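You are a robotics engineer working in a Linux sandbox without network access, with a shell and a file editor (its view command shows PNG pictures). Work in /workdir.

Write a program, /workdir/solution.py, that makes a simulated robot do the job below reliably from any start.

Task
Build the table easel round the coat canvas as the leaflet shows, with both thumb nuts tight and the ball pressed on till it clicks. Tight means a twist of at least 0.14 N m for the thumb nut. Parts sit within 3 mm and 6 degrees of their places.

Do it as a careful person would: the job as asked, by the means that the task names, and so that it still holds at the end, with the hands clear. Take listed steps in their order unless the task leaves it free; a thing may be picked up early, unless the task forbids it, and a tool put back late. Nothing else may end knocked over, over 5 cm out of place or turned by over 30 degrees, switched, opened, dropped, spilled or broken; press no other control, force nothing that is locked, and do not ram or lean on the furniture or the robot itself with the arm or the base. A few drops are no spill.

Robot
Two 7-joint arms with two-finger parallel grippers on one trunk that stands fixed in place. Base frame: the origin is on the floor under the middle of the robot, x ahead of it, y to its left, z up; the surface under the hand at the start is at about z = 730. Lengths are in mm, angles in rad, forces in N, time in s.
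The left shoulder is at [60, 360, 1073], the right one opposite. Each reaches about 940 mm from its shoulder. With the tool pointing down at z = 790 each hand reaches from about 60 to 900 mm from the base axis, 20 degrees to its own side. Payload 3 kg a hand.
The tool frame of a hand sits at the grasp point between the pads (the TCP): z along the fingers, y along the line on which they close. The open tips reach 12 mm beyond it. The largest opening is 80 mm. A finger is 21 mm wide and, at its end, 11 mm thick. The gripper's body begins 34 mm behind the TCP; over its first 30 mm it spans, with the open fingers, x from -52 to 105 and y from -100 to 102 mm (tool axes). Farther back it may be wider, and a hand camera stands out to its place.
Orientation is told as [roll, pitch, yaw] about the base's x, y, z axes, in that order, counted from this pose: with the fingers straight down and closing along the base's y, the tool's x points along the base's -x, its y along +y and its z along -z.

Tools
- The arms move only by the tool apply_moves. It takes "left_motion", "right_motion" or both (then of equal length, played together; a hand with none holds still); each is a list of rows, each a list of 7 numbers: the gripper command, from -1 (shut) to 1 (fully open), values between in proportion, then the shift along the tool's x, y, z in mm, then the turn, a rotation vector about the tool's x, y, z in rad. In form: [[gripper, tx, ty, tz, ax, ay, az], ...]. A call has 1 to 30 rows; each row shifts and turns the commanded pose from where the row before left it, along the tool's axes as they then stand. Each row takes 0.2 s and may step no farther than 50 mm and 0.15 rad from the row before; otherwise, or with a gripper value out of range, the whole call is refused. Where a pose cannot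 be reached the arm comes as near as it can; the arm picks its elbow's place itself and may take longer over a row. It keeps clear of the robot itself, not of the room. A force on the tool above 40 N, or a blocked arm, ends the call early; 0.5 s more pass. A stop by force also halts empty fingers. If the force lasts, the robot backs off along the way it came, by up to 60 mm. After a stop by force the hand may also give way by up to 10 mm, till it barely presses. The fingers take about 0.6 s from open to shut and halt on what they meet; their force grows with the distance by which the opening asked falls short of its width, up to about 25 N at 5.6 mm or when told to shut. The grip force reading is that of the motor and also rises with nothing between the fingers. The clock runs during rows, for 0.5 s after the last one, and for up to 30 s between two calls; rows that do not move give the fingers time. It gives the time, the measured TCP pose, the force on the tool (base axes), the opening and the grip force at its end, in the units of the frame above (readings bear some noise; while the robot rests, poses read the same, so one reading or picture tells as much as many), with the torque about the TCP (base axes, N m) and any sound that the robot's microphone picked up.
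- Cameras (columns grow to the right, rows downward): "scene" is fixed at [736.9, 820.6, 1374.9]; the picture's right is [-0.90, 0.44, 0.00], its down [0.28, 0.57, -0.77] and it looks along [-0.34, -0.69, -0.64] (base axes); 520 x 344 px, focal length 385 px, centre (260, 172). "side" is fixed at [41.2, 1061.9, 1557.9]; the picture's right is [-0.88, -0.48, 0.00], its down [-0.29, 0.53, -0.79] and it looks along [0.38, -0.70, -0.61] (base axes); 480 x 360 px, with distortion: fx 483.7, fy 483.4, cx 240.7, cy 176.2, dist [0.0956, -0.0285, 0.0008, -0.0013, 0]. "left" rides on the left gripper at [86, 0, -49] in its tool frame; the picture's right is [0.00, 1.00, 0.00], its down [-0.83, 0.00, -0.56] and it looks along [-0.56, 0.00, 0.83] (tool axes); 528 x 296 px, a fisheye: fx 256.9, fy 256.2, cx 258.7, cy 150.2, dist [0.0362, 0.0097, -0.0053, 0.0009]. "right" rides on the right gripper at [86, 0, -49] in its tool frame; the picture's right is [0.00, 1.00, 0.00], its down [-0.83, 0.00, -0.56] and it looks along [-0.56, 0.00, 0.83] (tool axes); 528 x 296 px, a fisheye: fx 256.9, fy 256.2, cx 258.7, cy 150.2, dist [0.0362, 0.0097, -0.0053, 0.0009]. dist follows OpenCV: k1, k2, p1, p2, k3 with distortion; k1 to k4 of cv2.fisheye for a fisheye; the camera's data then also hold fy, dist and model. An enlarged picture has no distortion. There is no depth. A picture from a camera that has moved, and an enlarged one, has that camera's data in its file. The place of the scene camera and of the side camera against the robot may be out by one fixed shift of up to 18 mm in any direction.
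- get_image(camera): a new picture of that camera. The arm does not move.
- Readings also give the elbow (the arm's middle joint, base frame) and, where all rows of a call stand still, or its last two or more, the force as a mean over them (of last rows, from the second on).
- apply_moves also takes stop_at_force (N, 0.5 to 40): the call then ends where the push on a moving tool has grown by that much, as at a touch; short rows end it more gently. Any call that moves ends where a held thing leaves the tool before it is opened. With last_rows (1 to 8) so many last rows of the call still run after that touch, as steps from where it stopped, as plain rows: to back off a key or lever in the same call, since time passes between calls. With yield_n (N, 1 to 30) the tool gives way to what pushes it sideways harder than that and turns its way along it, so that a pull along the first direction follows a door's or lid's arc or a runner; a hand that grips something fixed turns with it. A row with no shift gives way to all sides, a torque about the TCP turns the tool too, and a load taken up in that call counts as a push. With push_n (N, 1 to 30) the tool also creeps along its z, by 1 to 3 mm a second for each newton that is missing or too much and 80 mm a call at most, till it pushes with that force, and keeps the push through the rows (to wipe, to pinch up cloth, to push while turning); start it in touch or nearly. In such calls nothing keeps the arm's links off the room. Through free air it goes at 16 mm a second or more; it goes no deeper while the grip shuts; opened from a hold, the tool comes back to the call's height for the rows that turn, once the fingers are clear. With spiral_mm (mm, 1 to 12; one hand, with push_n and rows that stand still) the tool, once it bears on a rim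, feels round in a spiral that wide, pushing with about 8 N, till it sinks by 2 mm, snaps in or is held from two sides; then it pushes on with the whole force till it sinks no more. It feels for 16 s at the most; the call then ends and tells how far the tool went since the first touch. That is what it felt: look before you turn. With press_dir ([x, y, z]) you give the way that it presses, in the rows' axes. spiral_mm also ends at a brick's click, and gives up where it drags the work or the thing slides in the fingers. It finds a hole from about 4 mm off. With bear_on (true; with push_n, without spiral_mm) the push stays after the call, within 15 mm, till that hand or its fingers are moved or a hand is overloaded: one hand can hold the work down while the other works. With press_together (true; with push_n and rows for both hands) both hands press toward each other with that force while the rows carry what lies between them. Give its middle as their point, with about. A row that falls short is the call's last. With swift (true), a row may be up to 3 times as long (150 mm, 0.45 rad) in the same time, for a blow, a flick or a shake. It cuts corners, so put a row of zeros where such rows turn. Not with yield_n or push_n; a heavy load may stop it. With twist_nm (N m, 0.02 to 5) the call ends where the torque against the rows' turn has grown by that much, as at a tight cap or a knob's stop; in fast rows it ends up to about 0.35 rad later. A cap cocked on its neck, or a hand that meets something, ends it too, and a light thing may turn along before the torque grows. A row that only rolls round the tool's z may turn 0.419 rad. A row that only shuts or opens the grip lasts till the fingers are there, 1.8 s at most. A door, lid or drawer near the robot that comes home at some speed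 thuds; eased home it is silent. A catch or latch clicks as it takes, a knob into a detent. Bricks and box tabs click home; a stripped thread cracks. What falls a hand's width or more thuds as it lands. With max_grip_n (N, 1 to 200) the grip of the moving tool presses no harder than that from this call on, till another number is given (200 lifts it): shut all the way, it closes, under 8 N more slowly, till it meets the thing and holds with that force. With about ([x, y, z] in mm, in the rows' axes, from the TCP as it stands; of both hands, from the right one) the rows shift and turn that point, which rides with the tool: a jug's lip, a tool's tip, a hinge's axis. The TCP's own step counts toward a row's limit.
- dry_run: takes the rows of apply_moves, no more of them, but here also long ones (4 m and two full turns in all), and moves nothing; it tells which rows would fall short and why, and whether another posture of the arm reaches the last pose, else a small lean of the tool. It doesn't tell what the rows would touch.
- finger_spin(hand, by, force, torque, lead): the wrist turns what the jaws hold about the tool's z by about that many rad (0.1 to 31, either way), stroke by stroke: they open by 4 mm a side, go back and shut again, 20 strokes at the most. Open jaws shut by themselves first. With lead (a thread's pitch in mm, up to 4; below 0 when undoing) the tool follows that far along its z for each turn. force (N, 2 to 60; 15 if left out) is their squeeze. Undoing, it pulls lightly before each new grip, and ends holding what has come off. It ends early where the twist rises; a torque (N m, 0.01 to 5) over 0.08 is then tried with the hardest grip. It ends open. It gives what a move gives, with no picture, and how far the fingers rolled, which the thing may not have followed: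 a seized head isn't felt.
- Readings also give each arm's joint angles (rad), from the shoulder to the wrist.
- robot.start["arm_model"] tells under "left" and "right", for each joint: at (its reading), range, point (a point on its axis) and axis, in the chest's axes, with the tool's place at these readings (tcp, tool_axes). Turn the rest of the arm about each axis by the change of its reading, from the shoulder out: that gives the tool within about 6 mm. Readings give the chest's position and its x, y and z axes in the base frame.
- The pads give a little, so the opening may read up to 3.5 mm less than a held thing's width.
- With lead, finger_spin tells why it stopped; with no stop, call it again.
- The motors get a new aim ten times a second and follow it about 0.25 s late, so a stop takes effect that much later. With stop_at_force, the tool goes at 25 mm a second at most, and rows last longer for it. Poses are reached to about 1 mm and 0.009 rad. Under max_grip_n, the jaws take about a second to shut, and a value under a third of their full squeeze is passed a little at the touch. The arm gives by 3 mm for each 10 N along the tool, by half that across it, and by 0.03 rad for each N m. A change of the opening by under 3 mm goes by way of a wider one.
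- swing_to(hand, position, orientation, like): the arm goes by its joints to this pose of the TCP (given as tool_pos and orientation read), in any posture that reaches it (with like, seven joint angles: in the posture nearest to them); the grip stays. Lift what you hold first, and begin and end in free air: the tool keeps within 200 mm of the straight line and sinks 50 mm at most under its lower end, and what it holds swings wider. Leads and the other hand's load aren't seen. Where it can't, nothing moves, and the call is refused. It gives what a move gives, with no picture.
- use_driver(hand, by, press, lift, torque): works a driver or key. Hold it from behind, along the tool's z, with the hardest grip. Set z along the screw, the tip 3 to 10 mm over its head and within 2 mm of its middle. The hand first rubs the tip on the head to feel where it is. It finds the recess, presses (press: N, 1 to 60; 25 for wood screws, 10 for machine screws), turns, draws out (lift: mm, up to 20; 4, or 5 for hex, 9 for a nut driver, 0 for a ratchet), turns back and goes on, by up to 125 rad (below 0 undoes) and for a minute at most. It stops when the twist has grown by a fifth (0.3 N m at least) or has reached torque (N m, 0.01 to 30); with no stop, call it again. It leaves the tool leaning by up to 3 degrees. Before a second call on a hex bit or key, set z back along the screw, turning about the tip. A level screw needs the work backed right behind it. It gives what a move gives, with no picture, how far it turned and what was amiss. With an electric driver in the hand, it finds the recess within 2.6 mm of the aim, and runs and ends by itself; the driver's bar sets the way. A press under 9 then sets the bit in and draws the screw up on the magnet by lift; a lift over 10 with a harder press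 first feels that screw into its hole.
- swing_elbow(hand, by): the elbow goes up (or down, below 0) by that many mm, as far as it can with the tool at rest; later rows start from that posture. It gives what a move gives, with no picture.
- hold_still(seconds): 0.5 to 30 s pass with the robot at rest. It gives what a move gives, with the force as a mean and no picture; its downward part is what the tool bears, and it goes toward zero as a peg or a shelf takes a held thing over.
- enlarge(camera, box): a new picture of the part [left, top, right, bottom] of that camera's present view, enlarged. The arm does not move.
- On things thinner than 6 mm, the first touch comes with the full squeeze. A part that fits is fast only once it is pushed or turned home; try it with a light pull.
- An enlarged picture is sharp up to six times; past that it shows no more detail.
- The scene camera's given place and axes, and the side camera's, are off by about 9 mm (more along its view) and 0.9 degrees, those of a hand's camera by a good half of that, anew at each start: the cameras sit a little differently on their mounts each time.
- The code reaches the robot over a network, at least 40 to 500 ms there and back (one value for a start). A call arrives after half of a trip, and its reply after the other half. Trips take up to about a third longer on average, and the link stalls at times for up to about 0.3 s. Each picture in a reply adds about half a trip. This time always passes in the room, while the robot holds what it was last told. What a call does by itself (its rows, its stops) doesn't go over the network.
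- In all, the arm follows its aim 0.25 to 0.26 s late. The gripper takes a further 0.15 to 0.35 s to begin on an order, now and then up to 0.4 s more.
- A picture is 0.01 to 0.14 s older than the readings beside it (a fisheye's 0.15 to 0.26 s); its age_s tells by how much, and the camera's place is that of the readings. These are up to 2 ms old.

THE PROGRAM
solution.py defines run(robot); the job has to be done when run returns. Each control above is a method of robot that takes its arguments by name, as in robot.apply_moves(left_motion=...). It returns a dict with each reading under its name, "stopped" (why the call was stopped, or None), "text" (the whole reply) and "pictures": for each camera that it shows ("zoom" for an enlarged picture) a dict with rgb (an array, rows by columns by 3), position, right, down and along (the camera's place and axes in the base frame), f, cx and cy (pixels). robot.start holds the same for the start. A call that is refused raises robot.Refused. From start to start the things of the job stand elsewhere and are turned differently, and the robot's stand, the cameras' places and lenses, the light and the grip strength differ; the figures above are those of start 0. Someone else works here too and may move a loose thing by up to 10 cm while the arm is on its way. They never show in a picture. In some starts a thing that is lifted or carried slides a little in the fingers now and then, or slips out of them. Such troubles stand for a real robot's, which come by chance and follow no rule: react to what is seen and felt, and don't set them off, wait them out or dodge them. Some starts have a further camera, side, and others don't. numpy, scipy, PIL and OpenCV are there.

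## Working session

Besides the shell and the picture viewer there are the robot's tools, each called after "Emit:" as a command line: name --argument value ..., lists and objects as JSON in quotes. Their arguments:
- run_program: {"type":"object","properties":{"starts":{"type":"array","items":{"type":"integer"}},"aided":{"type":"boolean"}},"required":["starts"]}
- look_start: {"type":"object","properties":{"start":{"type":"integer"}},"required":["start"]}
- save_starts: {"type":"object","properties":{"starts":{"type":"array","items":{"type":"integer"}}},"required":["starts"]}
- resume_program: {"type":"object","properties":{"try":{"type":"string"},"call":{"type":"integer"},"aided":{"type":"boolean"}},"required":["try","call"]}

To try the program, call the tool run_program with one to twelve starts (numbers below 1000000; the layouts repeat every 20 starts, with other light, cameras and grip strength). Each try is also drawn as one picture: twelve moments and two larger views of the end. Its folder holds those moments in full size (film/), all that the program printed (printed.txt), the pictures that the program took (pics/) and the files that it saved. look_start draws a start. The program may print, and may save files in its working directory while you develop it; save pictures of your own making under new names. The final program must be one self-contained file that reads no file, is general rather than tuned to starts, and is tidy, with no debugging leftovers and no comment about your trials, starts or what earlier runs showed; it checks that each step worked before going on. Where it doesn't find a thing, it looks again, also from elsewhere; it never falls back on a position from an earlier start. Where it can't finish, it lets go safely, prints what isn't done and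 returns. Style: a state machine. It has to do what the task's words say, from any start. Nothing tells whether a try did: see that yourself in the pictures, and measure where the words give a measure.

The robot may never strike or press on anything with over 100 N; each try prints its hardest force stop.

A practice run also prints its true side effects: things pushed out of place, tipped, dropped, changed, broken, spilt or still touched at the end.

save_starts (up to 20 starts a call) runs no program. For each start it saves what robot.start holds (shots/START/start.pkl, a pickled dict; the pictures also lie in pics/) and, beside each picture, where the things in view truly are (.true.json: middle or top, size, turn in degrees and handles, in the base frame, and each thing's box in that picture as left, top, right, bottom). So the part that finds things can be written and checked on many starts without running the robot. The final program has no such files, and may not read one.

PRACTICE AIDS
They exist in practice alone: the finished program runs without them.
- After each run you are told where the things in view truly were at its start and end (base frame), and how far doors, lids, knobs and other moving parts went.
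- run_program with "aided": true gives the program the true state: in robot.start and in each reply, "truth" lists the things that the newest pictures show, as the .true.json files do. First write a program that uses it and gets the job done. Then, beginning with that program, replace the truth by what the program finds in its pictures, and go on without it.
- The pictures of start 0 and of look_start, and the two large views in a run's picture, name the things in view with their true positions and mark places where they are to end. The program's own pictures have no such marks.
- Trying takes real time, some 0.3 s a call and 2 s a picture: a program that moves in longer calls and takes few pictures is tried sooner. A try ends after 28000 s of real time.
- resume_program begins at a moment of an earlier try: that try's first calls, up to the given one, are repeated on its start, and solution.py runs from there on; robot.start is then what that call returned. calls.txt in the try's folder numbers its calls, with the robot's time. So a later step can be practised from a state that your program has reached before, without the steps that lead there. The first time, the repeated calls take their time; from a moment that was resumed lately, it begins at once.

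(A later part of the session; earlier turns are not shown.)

```bash
cd /workdir; cat src/e_world.py
```

```text
# ---------------------------------------------------------------------------
# What stands where, and how an arm gets about between it
# ---------------------------------------------------------------------------

TABLE_HEIGHT = 730.0
FAR = 40.0                 # clearances are not told apart beyond this
ALOOF = 80.0               # the further room that an arm is left for fine work
AMPLE, TIGHT = (30, 65), (14, 45)      # room for an arm on its way: from things, and over the table
HAND_BALLS = [(0, -60, -75), (0, 60, -75), (70, 0, -70), (0, 0, -25)]
POST = np.array([(-160.0, 0, z) for z in range(760, 1600, 40)])        # the robot's own, between the arms
POST_RADIUS, COLUMN_RADIUS = 95.0, 80.0                                # a column is what an arm stands on


class Thing:
    """Something in the room, with its best known pose."""

    def __init__(self, kind, pose):
        self.kind, self.pose = kind, pose
        self.built_in = kind in ('mat', 'room', 'leaflet', 'box', 'bump')

    @property
    def shape(self):
        return SHAPES[self.kind]

    @property
    def centre(self):
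        return apply(self.pose, self.shape.centre)


class World:
    """The table with all that has been found on it. If deck is the box, it is its top that counts as the floor."""

    def __init__(self, things=(), mat=None, deck=None):
        self.things, self.mat, self.deck = list(things), mat, deck

    def without(self, *things):
        return World([thing for thing in self.things if thing not in things], self.mat)

    def on_mat(self, points):
        return (np.abs(apply(inv(self.mat.pose), points)[..., :2]) <= MAT_HALF).all(-1)

    def floor(self, points):
        """The height of what is under the points."""
        points = np.asarray(points, float)
        if self.deck:
            return np.full(points.shape[:-1], self.deck.pose[2, 3] + DECK)
        if not self.mat:
            return np.full(points.shape[:-1], TABLE_HEIGHT + MAT_THICKNESS)
        return self.mat.pose[2, 3] - MAT_THICKNESS * ~self.on_mat(points)

    def lift(self, shape, pose):
        """How high a thing is over the floor."""
        points = apply(pose, shape.cloud)
        return (points[:, 2] - self.floor(points)).min()

    def on_deck(self, thing):
        """Whether a loose thing lies on top of the box."""
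        return not thing.built_in and self.lift(thing.shape, thing.pose) > DECK - 6

    def stood(self, pose):
        """The nearest pose that is upright, with its origin on the mat or the table."""
        return shifted(level(pose), (self.floor(pose[:3, 3]) - pose[2, 3]) * Z)

    def inset(self, points):
        """How far the points are within the table's edges."""
        local = apply(inv(self.mat.pose), points)[..., :2]
        return np.minimum(local - TABLE[0], TABLE[1] - local).min(-1)

    def on_table(self, points):
        return self.inset(points) > 2

    def add(self, kind, pose):
        self.things.append(Thing(kind, pose))
        return self.things[-1]

    def forget(self, *kinds):
        self.things = [thing for thing in self.things if thing.kind not in kinds]

    def mark_bump(self, arm):
        """Take note that there is something just beyond one of a hand's fingertips."""
        for side in (-1, 1):
            self.add('bump', arm.pose @ frame((0, side * (arm.opening / 2 + 5.5), FINGER_TIP)))

    def loose(self):
        return [thing for thing in self.things if not thing.built_in]

    def solids(self, *but):
        return [(thing.shape, thing.pose) for thing in self.things if thing not in but]

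    def standing(self):
        return [thing for thing in self.things if thing.kind not in ('mat', 'room', 'bump')]

    def screens(self, *but):
        """The solids that hide or explain parts of a picture."""
        return [(SHAPES['fittings'] if thing is self.deck else thing.shape, thing.pose)
                for thing in self.standing() if thing not in but]


class Space:
    """What one arm has to keep clear of: the things, the robot's body and the other arm.

    The other arm's links are left a wide berth, as the robot demands, and so is its hand at any poses ahead of it:
    close by, its moves are less true.
    """

    def __init__(self, world, arm, but=(), ahead=(), alone=False, around=None):
        self.world, self.arm = world, arm
        other = arm.rig.other(arm)
        solids = world.solids(arm.held, *but)
        balls = [(POST, np.full(len(POST), POST_RADIUS))]
        if not alone:
            solids += [(hand_shape(round(other.opening)), pose) for pose in (other.pose, *ahead)]
            postures = [other.q, *(other.chain.solve(np.array(ahead), other.q)[0] if ahead else ())]
            theirs = [*map(other.chain.links, postures), *[(apply(T, HAND_BALLS), np.full(4, 50.0)) for T in ahead]]
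            balls += [(middles, radii + ALOOF) for middles, radii in theirs]
        self.balls, self.radii = map(np.concatenate, zip(*balls))
        columns = [each.chain.points[0] - drop * Z for each in arm.rig.arms for drop in range(0, 330, 40)]
        self.for_hand = np.vstack([self.balls, columns]), np.r_[self.radii, np.full(len(columns), COLUMN_RADIUS)]
        self.cloud = np.vstack([np.zeros((1, 3))] + [apply(T, shape.cloud) for shape, T in solids])
        self.tree = cKDTree(self.cloud, balanced_tree=False)
        if around:
            self.cloud = self.cloud[np.linalg.norm(self.cloud - around[0], axis=1) < around[1]]

    def height(self, poses, opening):
        """How far the hand's lowest point is over the table, for one pose or many."""
        corners = box_corners(*hand_boxes(round(opening))).reshape(-1, 3)
        corners = corners @ np.swapaxes(poses[..., :3, :3], -1, -2) + poses[..., None, :3, 3]
        return (corners[..., 2] - self.world.floor(corners)).min(-1)

    def hand(self, pose, opening, far=FAR):
        """The hand's distance from all but the table."""
        boxes, back = hand_boxes(round(opening)), inv(pose)
        x, y, z = near = (back[:3, :3] @ self.cloud.T + back[:3, 3:]).astype(np.float32)
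        slab = (np.abs(x) < 44 + far) & (np.abs(y) < 102 + far) | (np.abs(x - 29) < 81 + far) & (np.abs(y) < 18 + far)
        fingers = (np.abs(x) < FINGER_HALF + far) & (np.abs(y) < opening / 2 + 25 + far) & (z < FINGER_TIP + far)
        near = near[:, (z > -152 - far) & (slab & (z < far - 35) | fingers)]
        balls, radii = apply(back, self.for_hand[0]), self.for_hand[1]
        close = np.linalg.norm(balls + 70 * Z, axis=1) < radii + 140 + far
        distances = box_distance(np.vstack([balls[close], near.T]), *boxes)
        distances[:close.sum()] -= radii[close]
        return distances.min(initial=far)

    def load(self, shape, pose):
        """A carried part's distance from other things, and its height over the table."""
        points = apply(pose, shape.cloud[::1 + len(shape.cloud) // 250])
        distance = min(self.tree.query(points, distance_upper_bound=FAR)[0].min(), FAR)
        return distance, (points[:, 2] - self.world.floor(points)).min()

    def links(self, q, arm):
        """An arm's distance from everything."""
        balls, radii = arm.chain.links(q)
        apart = np.linalg.norm(balls[:, None] - self.balls, axis=2) - radii[:, None] - self.radii
        return min((self.tree.query(balls, distance_upper_bound=120)[0] - radii).min(), apart.min(), FAR,
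                   (balls[:, 2] - radii - self.world.floor(balls)).min())

    def room(self, pose, q):
        """Distance from things and height over the table, of the arm as it is loaded now."""
        arm = self.arm
        room = np.array([min(self.hand(pose, arm.opening), self.links(q, arm)), self.height(pose, arm.opening)])
        if arm.held:
            room = np.minimum(room, self.load(arm.held.shape, pose @ inv(arm.grasp)))
        return room


def joint_path(arm, postures):
    """Tool poses and postures, close together, along straight moves of the joints."""
    chain, steps = arm.chain, [postures[0]]
    for a, b in zip(postures, postures[1:]):
        probe = chain.forward(np.linspace(a, b, 9))[0]
        size = max(max(d / 38, angle / 0.125) for d, angle in map(gap, probe, probe[1:]))
        steps += list(np.linspace(a, b, int(8 * size) + 2)[1:])
    return chain.forward(np.array(steps))[0], steps


def legs(arm, a, b):
    """Postures from a on to b, between which the tool's way is nearly straight."""
    points = arm.chain.forward(np.linspace(a, b, 9))[0][:, :3, 3]
    bulge = np.linalg.norm(points - np.linspace(points[0], points[-1], 9), axis=1).max()
    if bulge < 110 and points[:, 2].min() > points[[0, -1], 2].min() - 25 and np.abs(b - a).max() < 1.9:
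        return [b]
    return legs(arm, a, (a + b) / 2) + legs(arm, (a + b) / 2, b)


def straightened(arm, a, b, halvings=2):
    """Postures from a on to b, by which the tool keeps close to the straight line as far as the arm allows."""
    first, middle, last = arm.chain.forward(np.linspace(a, b, 3))[0]
    bulge = (middle - (first + last) / 2)[:3, 3]
    if halvings and np.linalg.norm(bulge) > 25:
        (posture,), (strain,) = arm.chain.solve(shifted(middle, -bulge), (a + b) / 2)
        if strain < 4 and np.abs(posture - (a + b) / 2).max() < 0.8:
            return straightened(arm, a, posture, halvings - 1) + straightened(arm, posture, b, halvings - 1)
    return [b]


def hazard(world, arm, postures):
    """The cost of carrying a part along a way: it is best kept short, low and well over the table."""
    points = apply(inv(arm.grasp), arm.held.shape.centre)
    points = np.array([apply(pose, points) for pose in joint_path(arm, postures)[0]])
    heights = points[:, 2] - TABLE_HEIGHT
    costs = 0.15 + heights / 1000 + np.exp(-np.maximum(world.inset(points), -30) / (50 + 0.25 * heights))
    return np.linalg.norm(np.diff(points, axis=0), axis=1) @ (costs[1:] + costs[:-1]) / 2


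def safest_first(world, arm, ways):
    """The ways to carry a part and their straightened forms, each with the room to ask for, the best first."""
    ways = ways + [way[:1] + [q for a, b in zip(way, way[1:]) for q in straightened(arm, a, b)] for way in ways]
    costs = [hazard(world, arm, way) + 4 * len(way) for way in ways]
    tries = [(weight * cost, way, room) for weight, room in ((1, AMPLE), (1.5, TIGHT))
             for cost, way in zip(costs, ways)]
    return [(way, room) for _, way, room in sorted(tries, key=lambda entry: entry[0])]


def routes(arm, goal):
    """Lists of poses to go by on the way to goal, the plainest first."""
    start, shoulder = arm.pose, arm.chain.points[1]
    yield []

    def raised(pose, height, inward=0.0):
        offset = inward * unit((shoulder - pose[:3, 3]) * (1, 1, 0))
        return shifted(pose, offset + max(height - pose[2, 3], 0) * Z)

    low, high = sorted((start[2, 3], goal[2, 3]))
    heights = sorted({high, high + 50, *(h for h in (900, 980, 1060, 1130, 1200) if h > high + 80)})
    for height in heights:
        for first, second in ((0, 0), (90, 90), (200, 200)) + ((0, 90), (0, 200)) * bool(arm.held):
            yield [raised(start, height, first), raised(goal, height, second)]
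    for height, back in itertools.product(heights[1:], (60, 130)):
        out, into = start @ frame(-back * Z), goal @ frame(-back * Z)
        yield [out, raised(out, height, back), raised(into, height, back), into]
    rest = rest_pose(arm)
    for lift in (0, 60, 140):
        yield [shifted(start, lift * Z), rest, shifted(goal, lift * Z)]


def rest_pose(arm):
    return frame((340, 0, TABLE_HEIGHT + 420) + 450 * arm.outward, TOOL_DOWN)


def grow_way(arm, first, last, clear):
    """A clear way between two postures, from two trees of moves that grow toward each other; or None."""
    rng, chain = np.random.default_rng(len(arm.snags)), arm.chain
    ends = chain.forward(np.array([first, last]))[0]
    poses = [shifted(between(*ends, rng.uniform()), rng.normal((-50, 0, 130), 120))
             @ turn(rng.normal(0, (0.25, 0.25, 0.7))) for _ in range(250)]
    samples, strains = chain.solve(np.array(poses))
    trees = [[[first]], [[last]]]                      # each holds the ways from its root

    def reach(tree, target):
        way = min(tree, key=lambda way: np.linalg.norm((way[-1] - target) * (2, 2, 1.5, 1.5, 0.7, 0.7, 0.5)))
        poses, steps = joint_path(arm, [way[-1], target])
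        passed = list(itertools.takewhile(lambda step: clear(*step), zip(poses[1:], steps[1:])))
        if passed:
            tree.append([*way, passed[-1][1]])
        return tree[-1] if passed else way

    for i, sample in enumerate(samples[strains < 3]):
        one = reach(trees[i % 2], sample)
        other = reach(trees[1 - i % 2], one[-1])
        if np.allclose(one[-1], other[-1]):
            return (one + other[-2::-1])[::1 if i % 2 == 0 else -1]
    return None


def plan_travel(world, arm, goal, like=None, hard=False):
    """The postures to go by on a clear way to goal, or None. If hard, a winding way will do."""
    space = Space(world, arm)
    (last,), (strain,) = arm.chain.solve(goal, like)
    if np.isinf(strain):
        return None
    ends = [(pose, space.room(pose, q)) for pose, q in ((arm.pose, arm.q), (goal, last))]

    def clear(pose, q, wanted=TIGHT):
        for end, room in ends:
            wanted = np.minimum(wanted, room - 2 + 0.2 * max(gap(end, pose)[0] - 20, 0))
        return (space.room(pose, q) >= wanted).all()

    def open_way(postures, wanted=TIGHT):
        poses, steps = joint_path(arm, postures)
        return all(clear(poses[i], steps[i], wanted) for i in np.argsort(np.arange(len(poses)) % 4, kind='stable'))

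    def plain_ways():
        for route in routes(arm, goal):
            starts = [arm.q if 2 * i < len(route) else last for i in range(len(route))]
            postures, strains = arm.chain.solve(np.array(route), np.array(starts)) if route else ((), [0])
            if max(strains) < strain + 3:
                yield [arm.q, *postures, last]

    if arm.held:
        tries = safest_first(world, arm, list(plain_ways()))
    else:
        tries = ((way, wanted) for wanted in (AMPLE, TIGHT) for way in plain_ways())
    way = next((way for way, wanted in tries if open_way(way, wanted)), None)
    if not way and hard:
        way = grow_way(arm, arm.q, last, clear)
        for i in reversed(range(1, len(way or ()) - 1)):
            if open_way([way[i - 1], way[i + 1]]):
                del way[i]
    return way and [q for a, b in zip(way, way[1:]) for q in legs(arm, a, b)]


def take_leg(arm, pose, posture, halvings=2):
    """Go by the joints to a posture; a leg that the robot refuses is taken in halves."""
    try:
        arm.swing(pose, posture)
    except Refusal:
        if halvings:
            middle = (arm.q + posture) / 2
            take_leg(arm, arm.chain.forward(middle)[0][0], middle, halvings - 1)
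            take_leg(arm, pose, posture, halvings - 1)
        elif np.abs(posture - arm.q).max() < 0.5:
            arm.move(*joint_path(arm, [arm.q, posture])[0][1:-1], pose, pace=12)
        else:
            raise


def travel(world, arm, goal, like=None, way=None):
    """Take the hand to a pose through free air, in a posture near to like if that is given."""
    distance, angle = gap(arm.pose, goal)
    if distance < 2 and angle < 0.015:
        return
    way = way or plan_travel(world, arm, goal, like, hard=True)
    if not way:
        raise Trouble(f'the {arm.side} arm finds no clear way')
    for posture in way[:-1]:
        if np.abs(posture - arm.q).max() > 0.05:
            take_leg(arm, arm.chain.forward(posture)[0][0], posture)
    take_leg(arm, goal, way[-1])


def try_travel(world, arm, goal, like=None):
    """Tells whether there was a plain way to a pose, and the robot took it."""
    way = plan_travel(world, arm, goal, like)
    try:
        if way:
            travel(world, arm, goal, way=way)
    except Refusal:
        return False
    return bool(way)


def park(world, arm):
    travel(world, arm, rest_pose(arm))


@functools.lru_cache(maxsize=None)
def view_stations(elevations):
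    """Camera poses at unit distance that look at the origin."""
    stations = []
    for elevation, azimuth, roll in itertools.product(elevations, range(0, 360, 24), (-35, 0, 35)):
        a, e = azimuth * DEG, elevation * DEG
        along = np.array([np.cos(a) * np.cos(e), np.sin(a) * np.cos(e), -np.sin(e)])
        aside = np.clip((elevation - 56) * 0.4, -5, 12) * DEG
        stations.append(tool_frame(-along, along, Z) @ turn(roll * DEG * Z) @ turn(-aside * X))
    return np.array(stations)


def go_and_see(world, arm, points, distance, dislike, but=(), ahead=(), elevations=(84, 68, 54, 41, 29)):
    """Take the hand's camera to where it sees the points well; tells whether it got there.

    dislike gives a cost for each direction from the points to the camera.
    """
    middle, stations = points.mean(0), view_stations(elevations)
    space, screens = Space(world, arm, ahead=ahead), [*world.solids(*but), *arm.rig.other(arm).outline()]
    good = []
    for stretch in (1.0, 1.4, 1.9, 2.5):
        if len(good) > 3 and 1.2 * (stretch - 1) > sorted(good, key=lambda entry: entry[0])[1][0] - 0.2:
            break
        cameras = stations.copy()
        cameras[:, :3, 3] = middle + distance * stretch * stations[:, :3, 3]
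        poses = cameras @ inv(MOUNT @ arm.camera.offset)
        postures, strains = arm.chain.solve(poses)
        costs = strains + dislike(stations[:, :3, 3]) + 1.2 * (stretch - 1) + 0.12 * np.abs(postures - arm.q).max(1)
        for i in np.argsort(costs):
            if np.isinf(costs[i]) or (len(good) > 5 and costs[i] > sorted(cost for cost, _ in good)[3]):
                break
            if (space.room(poses[i], postures[i]) > (28, 55)).all():
                good.append((costs[i] + 6 * screened(cameras[i, :3, 3], points, screens).mean(), poses[i]))
    return any(try_travel(world, arm, pose) for _, pose in sorted(good, key=lambda entry: entry[0])[:10])
```

```bash
cd /workdir; cat src/k_builder.py
```

```text
# ---------------------------------------------------------------------------
# The state machine
# ---------------------------------------------------------------------------

State = enum.Enum('State', 'SURVEY FORESEE NEXT_STEP FIND SHOVE SHIFT_BOX PICK CARRY HAND_OVER PUT_DOWN ALIGN '
                           'RECHECK INSERT CONFIRM SCREW VERIFY PUSH RECOVER REVIEW FINISH GIVE_UP DONE')
AT_EASEL = (State.INSERT, State.CONFIRM, State.SCREW, State.PUSH)
PATIENCE = 12              # how often one step may come back to the same state
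FAULTS = (Trouble, ArithmeticError, LookupError, ValueError, cv2.error)      # the last ones: a fit came to nothing


class Builder:
    """Builds the easel step by step. Each state is a method that gives the next state."""

    def __init__(self, robot):
        self.rig, self.world = Rig(robot), World()
        self.scout, self.easel = Scout(self.rig, self.world), None
        self.state, self.failed = State.SURVEY, None
        self.visits = Counter()            # of each state, in the present step
        self.step = self.part = self.arm = None
        self.views = None                  # of the part where it lies
        self.option = None                 # the planned use of a grip
        self.errands = []                  # parts that are only to be set aside, the last one first
        self.set_aside = []                # in the present step
        self.box_shifted = False           # it is moved once at most, so that it stays near its place
        self.fastened = False              # the nut has been felt to be tight, or the ball heard to click
        self.misses = 0                    # looks in a row that did not show the part in its place
        self.doubted = None                # the name of a step done that is to be checked again
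        self.doubts = Counter()            # how often each has been
        self.trusted = []                  # those that a close look has borne out, in the present step

    def run(self):
        while self.state is not State.DONE:
            checkpoint(self)  # dev
            self.visits[self.state] += 1
            try:
                self.state = getattr(self, self.state.name.lower())()
            except FAULTS as trouble:
                print(f'{self.state.name}: {trouble}')
                note('TROUBLE', trouble if isinstance(trouble, Trouble) else traceback.format_exc())  # dev
                if self.state is not State.RECOVER:
                    self.failed = self.state
                if self.option and self.state not in (State.FIND, State.VERIFY, State.RECOVER):
                    self.option.arm.snags.append(self.option.tool)
                self.state = State.RECOVER
            if self.visits[self.state] >= PATIENCE:
                self.state = State.GIVE_UP

    # ----- measuring the present step's part against its place -----

    def place(self, offset=(0, 0, 0)):
        return self.easel.place(self.step, offset)

    def shortfall(self):
        return self.easel.shortfall(self.step, self.part)

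    def watch(self, points, subject, ahead=()):
        """Pictures of some points of a subject, from the working hand and from the free one at several places.

        They are chosen to tell best where things are across the part's way in. The free hand ends
        well clear of the poses ahead of the working one.
        """
        watcher, middle = self.rig.other(self.arm), points.mean(0)
        size = 2 * np.linalg.norm(points - middle, axis=1).max() + 60
        axis = self.place()[:3, :3] @ unit(self.step.way[0])
        views = [self.arm.picture(middle, size)]

        def dislike(directions):
            sights = [unit(view.eye - middle) * (1 if i else 0.6) for i, view in enumerate(views)]
            known = 1.05 * np.eye(3) + sum(s @ s * np.eye(3) - np.outer(s, s) for s in sights)
            spread = np.linalg.inv(known - directions[:, :, None] * directions[:, None])
            return (2.5 * np.log(np.trace(spread, axis1=1, axis2=2) - spread @ axis @ axis)
                    + sum(2.0 * (directions @ sight > 0.97) for sight in sights[1:]))

        for distance, clear_of in ((170, ()), (170, ()), (250, ahead))[:3 if ahead else 2]:
            if go_and_see(self.world, watcher, points, max(distance, size), dislike, [subject], clear_of,
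                          (54, 41, 29, 17)):
                views.append(watcher.picture(middle, size))
            elif clear_of:
                park(self.world, watcher)
        return views

    def watch_way(self):
        """Pictures of the held part and the mouth of its hole; the free hand ends clear of the way in and out."""
        arm, step, vertices = self.arm, self.step, self.part.shape.vertices
        ahead = [self.place(offset) @ arm.grasp for offset in offsets_in(step)[::2]]
        ahead += [arm.pose, ahead[0] @ frame(-STROKE * Z)]
        entry = apply(self.place(step.way[-1]), vertices[::1 + len(vertices) // 40])
        return self.watch(np.vstack([outline_points(self.part), entry]), self.part, ahead)

    def glance(self):
        """A picture of the part from each hand as it stands."""
        return [arm.picture(self.part.centre, 2 * self.part.shape.radius + 60) for arm in self.rig.arms]

    def with_box(self, views):
        """The views and a wider one, after they have been used to follow the box."""
        views = [*views, self.rig.other(self.arm).picture(self.easel.box.centre, 280)]
        self.easel.follow_box(views)
        return views

    def play(self):
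        """The certainty of the held part's pose: it can slide between the pads and turn about their line."""
        tilt = 0.02 if self.part.kind in ROUND else 0.003
        return certainty((4, 0.2, 4, tilt, 0.02 if self.part.kind == 'ball' else 0.07, tilt), self.part, self.arm.pose)

    def measure_grasp(self, views):
        """See how the part lies in the fingers."""
        arm, part, others = self.arm, self.part, self.world.screens(self.part)
        starts = [part.pose, *scan(part.shape, part.pose, slides(arm.pose, Y, 21, 0.3), views, others)]
        starts = [right_way_round(part.kind, pose, views) for pose in starts]
        pose, share = best_fit(part.shape, starts, views, others, self.play(), 0.06)
        note('in hand', p6(inv(arm.pose) @ pose @ arm.grasp), share)  # dev
        part.pose, arm.grasp = pose, inv(pose) @ arm.pose

    def measure_held(self, views):
        """Renew the poses of the held part and of the easel from the same pictures."""
        arm, part = self.arm, self.part
        self.measure_grasp(views)
        self.easel.measure(self.with_box(views), [Tie(part, None, part.pose, self.play())])
        note('joint', p6(inv(arm.pose) @ part.pose @ arm.grasp), 'supports', [p6(inv(self.easel.box.pose @ PLACES[name]) @ self.easel.parts[name].pose) for name in self.step.on])  # dev
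        snap(self.state.name, views, [(t.shape, t.pose) for t in (part, *self.easel.parts.values())], self.world.screens())  # dev
        arm.grasp = inv(part.pose) @ arm.pose

    def locate(self, step, part, views):
        """Look for a step's part along its way in; tells whether it is there."""
        views = self.with_box(views)
        others, axis = self.world.screens(part), unit(step.way[0])
        short, entry = max(self.easel.miss(step, part)[0], 0), min(np.linalg.norm(step.way[0]), 20)
        shorts = sorted(np.arange(0, max(short, entry) + 6, 5), key=lambda distance: abs(distance - short))
        starts = [self.easel.place(step, distance * axis) for distance in shorts]
        play = FITS[step.kind].play + np.r_[0.7 + 3 * np.abs(axis), 0, 0, 0]
        last, part.pose = part.pose, starts[0]
        margin = 0.07 if part is self.arm.held else 0.02
        part.pose = best_fit(part.shape, starts, views, others, certainty(play, part, starts[0]), margin)[0]
        self.easel.measure(views, self.easel.ties(step, part, slack=3))
        share, count = agreement(part.shape, part.pose, views, others, 0.7)
        note('locate', p6(inv(self.easel.place(step)) @ part.pose), share, count)  # dev
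        snap(self.state.name, views, [(t.shape, t.pose) for t in (part, *self.easel.parts.values())], self.world.screens())  # dev
        if share < 0.55 or count < 30:
            part.pose = last
            return False
        return True

    def gone_in(self, views):
        """See anew where the held part is; tells whether it has entered its hole."""
        step, arm = self.step, self.arm
        if not self.locate(step, self.part, views):
            self.measure_held(views)
        depth, aside = self.easel.miss(step, self.part, TIPS.get(step.kind, np.zeros(3)))
        note('confirm', p6(inv(self.place()) @ self.part.pose), 'slid', p6(inv(arm.pose) @ self.part.pose @ arm.grasp))  # dev
        arm.grasp = inv(self.part.pose) @ arm.pose
        return -6 < depth < max(np.linalg.norm(step.way[0]) - 2.5, 3) and np.linalg.norm(aside) < 3.5

    def doubt(self, views, least):
        """Take note of a built part that the views do not bear out; tells whether there is one."""
        self.doubted = next((name for name in self.easel.doubtful(views, least)
                             if self.doubts[name] < 2 and name not in self.trusted), None)
        return bool(self.doubted)

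    # ----- states -----

    def survey(self):
        self.world.things, self.world.mat = [], None
        self.scout.survey()
        note('world', p6(self.world.mat.pose), p6(self.scout.box.pose), self.scout.missing(), [p6(a.camera.offset) for a in self.rig.arms])  # dev
        self.easel = Easel(self.world, self.scout.box)
        return State.FORESEE

    def foresee(self):
        """Parts that the growing easel would shut in are to be set aside first."""
        self.errands = [part for part in self.world.loose() if self.easel.shuts_in(self.rig, part)]
        note('errands', [(t.kind, t.centre) for t in self.errands])  # dev
        return State.NEXT_STEP

    def next_step(self):
        self.visits.clear()
        self.world.forget('bump')
        self.fastened, self.option, self.set_aside, self.trusted = False, None, [], []
        for arm in self.rig.arms:
            arm.snags = []
        if self.doubted:
            self.step, self.part, self.fastened = NAMED[self.doubted], self.easel.parts[self.doubted], True
            self.doubts[self.doubted] += 1
            self.doubted = None
            return State.VERIFY
        self.step = next((step for step in STEPS if step.name not in self.easel.parts), None)
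        return State.FIND if self.step else State.REVIEW

    def berth(self, world):
        return None if self.errands else self.easel.berth(world, self.rig, self.step, self.part)

    def plan_from_table(self, world):
        takes = plan_takes(world, self.rig, self.part, rough=bool(self.errands))
        routes = [plan_route(world, self.rig, self.part, takes, self.berth(world))]
        if self.errands and self.part.kind != 'canvas' and not any(take.cost < 9 for take in takes):
            means = [('shove', [self.part])]
            if not (self.box_shifted or world.on_deck(self.part)):
                means.append(('shift_box', list(self.easel.parts.values())))
            routes += [Route(push.cost + 3, by, push) for by, movers in means
                       for push in plan_shoves(world, self.rig, self.part, movers)]
        return min(routes, key=lambda route: route.cost)

    def find(self):
        """Look at the part, and choose a grip from which it can go on; what is in the way is set aside first."""
        wanted = self.errands[-1] if self.errands else Thing(self.step.kind, self.place())
        part, self.views = self.scout.find(wanted.kind, wanted.centre)
        self.part = part
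        route, snagged = self.plan_from_table(self.world), self.visits[State.PICK] > 1 + self.visits[State.CARRY]
        if route.cost > 7 or snagged:
            points = [outline_points(part)]
            if not self.errands:
                points += [apply(self.place(offset), part.shape.vertices) for offset in offsets_in(self.step)]
            movable = [thing for thing in self.world.loose() if thing not in (part, *self.errands, *self.set_aside)]
            thing = hindrance(self.world, np.vstack(points), movable, route.cost + 3 * snagged, self.plan_from_table)
            note('hindrance', route.cost, thing and thing.kind)  # dev
            if thing:
                self.errands.append(thing)
                return State.FIND
        if not route.by:
            if self.errands:
                return self.end_errand()
            if part in self.set_aside:
                self.set_aside = []
                self.world.forget('bump')
                raise Trouble(f'the {self.step.name} cannot be gripped where it lies')
            self.errands.append(part)
            return State.FIND
        if route.by in ('shove', 'shift_box'):
            self.option = route.option
            note('shove', route.cost, self.option.before.cost, self.option.arm.side, self.option.before.tool[:3, 3], self.option.tool[:3, 3], self.option.tool[:3, 2])  # dev
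            return State[route.by.upper()]
        self.option = route.option.before
        note('part', p6(self.part.pose), 'plan', route.by, self.option.arm.side, self.option.cost, route.option.cost, 'grip', p6(self.option.grip.pose), 'z', self.option.tool[:3, 2], self.option.opening)  # dev
        return State.PICK

    def end_errand(self):
        self.set_aside += [self.part, self.errands.pop()]
        self.visits = Counter({State.RECOVER: self.visits[State.RECOVER]})
        return State.NEXT_STEP if self.doubted else State.FIND

    def shove(self):
        """Push the part along the table, to where the fingers can close on it."""
        self.scout.take_turn(self.option.arm)
        self.part.pose = shifted(self.part.pose, push_along(self.world, self.option, 4))
        return State.FIND

    def shift_box(self):
        """Push the box a little way off a part that lies too close to it."""
        self.scout.take_turn(self.option.arm)
        self.easel.lost = self.box_shifted = True
        self.easel.move_to(shifted(self.easel.box.pose, push_along(self.world, self.option, 14)))
        self.easel.move_to(self.scout.find_box())
        self.errands = [part for part in self.world.loose() if part not in self.errands
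                        and self.easel.shuts_in(self.rig, part)] + self.errands
        return State.FIND

    def pick(self):
        """Take a last look at the part from above it, and take it up."""
        take, part = self.option, self.part
        arm = self.arm = self.scout.take_turn(take.arm)
        arm.set_opening(take.opening)
        travel(self.world, arm, take.tool @ frame(-STROKE * Z), take.posture)
        view, others = arm.picture(part.centre, 2 * part.shape.radius + 30), self.world.screens(part)
        pose = fit(part.shape, part.pose, [*self.views, view], (2, 1.5, 1, 0.7), (2, 2, 1, 0.003, 0.003, 0.03), others)
        share, count = agreement(part.shape, pose, [view], others, 1.0)
        note('last look', p6(inv(part.pose) @ pose), share, count)  # dev
        snap('pick', [*self.views, view], [(part.shape, pose)], others)  # dev
        if count > 15 and share < 0.45:
            raise Trouble(f'the {part.kind} is no longer where it was')
        try:
            grasp(arm, part, pose @ inv(part.pose) @ take.tool, take.grip)
        except Bump:
            if self.visits[State.PICK] > 1 + self.visits[State.CARRY]:
                self.world.mark_bump(arm)
            raise
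        arm.move(shifted(arm.aim, 15 * Z), shifted(arm.aim, 60 * Z))
        return State.CARRY

    def hold(self):
        """The present grip, as an option to go on from."""
        return Option(0, self.arm, Grip(self.arm.grasp, max(self.arm.width, self.arm.opening - 2), 0, margin=0.2))

    def carry(self):
        """Take the part to where it waits at the easel, or else see to a change of the grip."""
        arm, berth = self.arm, self.berth(self.world)
        route = plan_route(self.world, self.rig, self.part, [self.hold()], berth)
        if not route.by:
            self.option = plan_drop(self.world, self.rig, self.part, self.hold())
            note('drop', p6(self.option.tool))  # dev
            return State.PUT_DOWN
        self.option = route.option
        note('route', route.by, route.option.cost, 'z', route.option.tool[:3, 2], 'x', route.option.tool[:3, 0], route.option.opening, route.option.stop)  # dev
        if route.by != 'direct':
            return State.HAND_OVER if route.by == 'hand_over' else State.PUT_DOWN
        arm.grasp = inv(berth.way[0]) @ self.option.tool
        goal = berth.way[-1] @ arm.grasp
        if gap(arm.pose, goal)[0] > 20 or not try_travel(self.world, arm, goal, arm.q):
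            travel(self.world, self.scout.take_turn(arm), goal, self.option.posture)
        return State.ALIGN

    def hand_over(self):
        giver, taker, part, passing = self.arm, self.option.arm, self.part, self.option
        self.scout.take_turn(giver)
        places = list(itertools.islice(meetings(self.world, giver, passing), 12))
        if not places:
            raise Trouble('the hands find no place to meet')
        if not any(try_travel(self.world, giver, pose) for pose in places):
            travel(self.world, giver, places[0])
        taker.set_opening(passing.opening)
        planned = giver.grasp
        self.measure_grasp(self.watch(outline_points(part), part))
        if (np.array(gap(inv(planned), inv(giver.grasp))) > (2.5, 0.08)).any():
            return State.CARRY
        moved = (giver.pose @ inv(giver.grasp) - giver.pose @ inv(planned))[:3, 3]
        tool = giver.pose @ passing.tool
        tool = tool @ frame((moved @ tool[:3, 1]) * Y)
        travel(self.world, taker, tool @ frame(-STROKE * Z))
        hold = inv(giver.pose @ inv(planned)) @ giver.pose @ passing.tool
        grasp(taker, part, tool, passing.grip._replace(pose=hold))
        self.arm = taker
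        release(self.world, giver, giver.width + PASSING_SPARE)
        park(self.world, giver)
        return State.CARRY

    def put_down(self):
        arm, put = self.scout.take_turn(self.arm), self.option
        travel(self.world, arm, shifted(put.tool, 60 * Z), put.posture)
        if not (arm.feel(shifted(put.tool, 8 * Z), 3) or arm.feel(shifted(put.tool, -8 * Z), 3, pace=1.2)):
            raise Trouble('the table was not felt')
        note('put', p6(inv(put.tool) @ arm.pose))  # dev
        release(self.world, arm, put.opening)
        return self.end_errand() if self.errands else State.FIND

    def align(self):
        """Measure how the part lies in the fingers and against its place."""
        arm, part, step = self.arm, self.part, self.step
        planned, views = arm.grasp, self.watch_way()
        self.measure_held(views)
        if agreement(part.shape, part.pose, views, self.world.screens(part), 0.7)[0] < 0.5:
            raise Trouble(f'the {step.name} is not seen to lie squarely in the fingers')
        if self.doubt(views, 0.4):
            return State.RECHECK
        return State.CARRY if (np.array(gap(planned, arm.grasp)) > (4, 0.08)).any() else State.INSERT

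    def recheck(self):
        """Look closely at a built part that is in doubt. If it is amiss, the held one is set aside for the time."""
        step, part = NAMED[self.doubted], self.easel.parts[self.doubted]
        views = self.watch(outline_points(part), part)
        if self.locate(step, part, views) and self.easel.shortfall(step, part) < 2.5:
            self.trusted.append(step.name)
            self.doubted = None
        else:
            self.errands.append(self.part)
        return State.CARRY

    def insert(self):
        """Bring the part to the mouth of its hole, find the way in with a light touch, and push it home."""
        step = self.step
        insertion = Insertion(self.arm, self.easel, step, self.visits[State.INSERT])
        self.rig.clicked = False
        insertion.enter()
        if step.kind in ('nut', 'ball'):
            insertion.press()
        else:
            insertion.drive(FITS[step.kind].let_go[self.option.stop] or -4.0)
        self.fastened = step.kind == 'ball' and self.rig.clicked
        note('clicked', self.rig.clicked)  # dev
        return State.CONFIRM

    def confirm(self):
        """Let go only when the part is seen, or the ball heard, to have gone in."""
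        step, arm, felt = self.step, self.arm, self.arm.grasp
        if not (self.gone_in(self.glance()) or self.fastened):
            arm.grasp, self.part.pose = felt, arm.pose @ inv(felt)
            if not self.gone_in(self.watch_way()):
                raise Trouble(f'the {step.name} did not go in')
        release(self.world, arm, self.option.opening)
        return State.SCREW if step.kind == 'nut' else State.VERIFY

    def screw(self):
        """Turn the nut down its stud till it is tight. One that has bound on the way is first turned back."""
        stroke, self.option = plan_stroke(self.world, self.rig, self.part, self.place())
        note('stroke plan', self.option.arm.side, self.option.cost, len(stroke), stroke[0][:3, 2], stroke[-1][:3, 2], self.option.posture)  # dev
        arm = self.arm = self.scout.take_turn(self.option.arm)
        arm.set_opening(self.option.opening)
        travel(self.world, arm, stroke[0] @ frame(-STROKE * Z), self.option.posture)
        come_up(arm, stroke[0])
        if self.fastened:
            unscrew(arm, stroke, 1.5)
        self.fastened = screw_down(arm, stroke, max(self.shortfall(), 0) + 1.5 * self.fastened)
        back_out(self.world, arm)
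        arm.set_opening(60, max_grip_n=FULL_GRIP)
        return State.VERIFY

    def verify(self):
        """See that the part is there, and how far in."""
        step, part, kind = self.step, self.part, self.step.kind
        points = np.vstack([outline_points(part), apply(self.place() @ inv(part.pose), outline_points(part))])
        watching = gap(self.rig.other(self.arm).pose, rest_pose(self.rig.other(self.arm)))[0] > 10
        if not (watching and self.locate(step, part, self.glance())
                or self.locate(step, part, self.watch(points, part))):
            return self.not_there()
        self.misses = 0
        again = State.SCREW if kind == 'nut' else State.PUSH
        if self.shortfall() > (1.5 if self.visits[again] < 2 else 2.5):
            return again
        if kind in ('nut', 'ball') and not self.fastened and self.visits[again] < 3:
            return again
        part.built_in, self.easel.parts[step.name] = True, part
        return State.NEXT_STEP

    def not_there(self):
        """The part is not seen in its place: look with the other hand, and then for where it has gone."""
        self.misses += 1
        if self.misses < 2:
            self.arm = self.rig.other(self.arm)
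            return State.VERIFY
        print(f'The {self.step.name} is not in its place.')
        self.misses, self.fastened = 0, False
        self.easel.parts.pop(self.step.name, None)
        if self.easel.carries_others(self.step.name):
            return State.GIVE_UP
        self.scout.look_for(self.part)
        return State.FIND

    def push(self):
        """Press the part home with the fingertips. A canvas that is in the clamp's way is tipped back first."""
        easel, step, part = self.easel, self.step, self.part
        if step.kind == 'clamp' and easel.shortfall(NAMED['canvas'], easel.parts['canvas']) > 1.5:
            step, part = NAMED['canvas'], easel.parts['canvas']
        axis, out = -push_direction(step.kind), easel.shortfall(step, part) + 12
        way = [easel.place(step, short * axis) for short in np.linspace(0, out, int(out / 18) + 2)]
        options = Berth(self.world, self.rig, part, way, (0,)).extend(fresh_options(self.rig.arms, pokes(step.kind)))
        if not options:
            raise Trouble(f'the fingers cannot get at the {step.name}')
        option = self.option = options[0]
        arm, hold = self.scout.take_turn(option.arm), inv(way[0]) @ option.tool
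        self.arm, start = arm, way[-1] @ hold
        note('reach', arm.side, option.cost, p6(hold), option.tool[:3, 2])  # dev
        arm.set_opening(0)
        travel(self.world, arm, start @ frame(-30 * Z), option.posture)
        arm.move(start)
        force = min(FITS[step.kind].push * min(1 + 0.3 * (self.visits[State.PUSH] - 1), 2), 37)
        self.rig.clicked = False
        arm.feel(easel.place(step, (-14 if step.kind == 'ball' else -3) * axis) @ hold, force, pace=1.0)
        self.fastened |= self.rig.clicked
        note('pushed', p6(inv(easel.place(step)) @ arm.pose @ inv(hold)), arm.force, self.fastened)  # dev
        arm.move(start)
        back_out(self.world, arm)
        arm.set_opening(60)
        return State.VERIFY

    def draw_out(self):
        """Straighten the held part, and take it out the way it came; each further try may pull harder."""
        step, arm, axis = self.step, self.arm, unit(self.step.way[0])
        offsets = offsets_in(step)
        near = np.argmin([gap(self.place(offset), self.part.pose)[0] for offset in offsets])
        offsets = offsets[near + 1:] or offsets[-1:]
        if len(step.on) > 1:
            self.measure_grasp(self.glance())
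            depth = max(self.easel.miss(step, self.part, y * Y)[0] for y in SIDE_Y.values())
            offsets = [depth * axis, *(offset for offset in offsets if offset @ axis > depth)]
        poses = [self.place(offset) @ arm.grasp for offset in offsets]
        if arm.follow(poses, 2.5, stop_at_force=2 + 2 * self.visits[State.RECOVER]):
            self.measure_held(self.watch_way())
            raise Trouble(f'the {step.name} catches on its way out')

    def recover(self):
        """Get the hands clear, and take the step up again from where it stands."""
        world, part = self.world, self.part
        for arm in self.rig.arms:
            if not arm.held:
                get_clear(world, arm)
        if self.failed in (State.SURVEY, State.FORESEE, State.REVIEW, State.FINISH):
            return self.failed
        holder = next((arm for arm in self.rig.arms if arm.held), None)
        if holder:
            self.arm = holder
            if self.failed is State.INSERT and part.kind == 'clamp':     # drawing it off might lift the mast as well
                return State.CONFIRM
            if self.failed in AT_EASEL:
                self.draw_out()
            elif world.lift(part.shape, part.pose) < 30:
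                holder.move(shifted(holder.aim, 50 * Z))
                if self.failed is State.PUT_DOWN:
                    self.measure_grasp(self.watch(outline_points(part), part))
            elif self.failed is State.CARRY and self.visits[State.RECOVER] % 3 == 2:
                park(world, holder)
        if self.easel.lost:
            self.easel.move_to(self.scout.find_box())
        if holder:
            return State.CARRY
        if self.failed in (*AT_EASEL, State.VERIFY):
            return State.VERIFY
        if part in world.loose() and world.lift(part.shape, part.pose) > 14:
            self.scout.look_for(part)
        elif self.failed is State.PICK and self.visits[State.PICK] % 3 == 2:
            self.scout.take_stock()
        return State.FIND

    def review(self):
        """Look the finished easel over from several sides."""
        views = [view for arm in self.rig.arms[::-1] for view in self.scout.views_from(
            arm, [(azimuth * arm.outward[1], 30, 330) for azimuth in (15, 85)], self.easel.parts.values(), 340)]
        if not views:
            raise Trouble('the easel cannot be seen')
        self.easel.follow_box(views)
        self.easel.measure(views)
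        snap('review', views, [(t.shape, t.pose) for t in self.easel.parts.values()], self.world.screens())  # dev
        note('final', *[f'{step.name}: {p6(inv(self.easel.place(step)) @ self.easel.parts[step.name].pose)}' for step in STEPS])  # dev
        return State.NEXT_STEP if self.doubt(views, 0.55) else State.FINISH

    def finish(self):
        """Take the hands away."""
        for arm in self.rig.arms:
            park(self.world, arm)
        print('The easel is built.')
        return State.DONE

    def give_up(self):
        """Put down what is held, take the hands away, and tell what is not done."""
        for arm in self.rig.arms:
            with contextlib.suppress(*FAULTS):
                if arm.held:
                    self.arm = arm
                    self.option = plan_drop(self.world, self.rig, arm.held, self.hold())
                    self.put_down()
            with contextlib.suppress(*FAULTS):
                if arm.held:
                    lower_anyhow(self.world, arm)
                get_clear(self.world, arm)
                park(self.world, arm)
        done = set(self.easel.parts) - {self.step and self.step.name} if self.easel else ()
        print('Not done:', ', '.join(step.name for step in STEPS if step.name not in done) or 'the last check')
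        return State.DONE


def run(robot):
    cv2.setNumThreads(1)
    Builder(robot).run()
```

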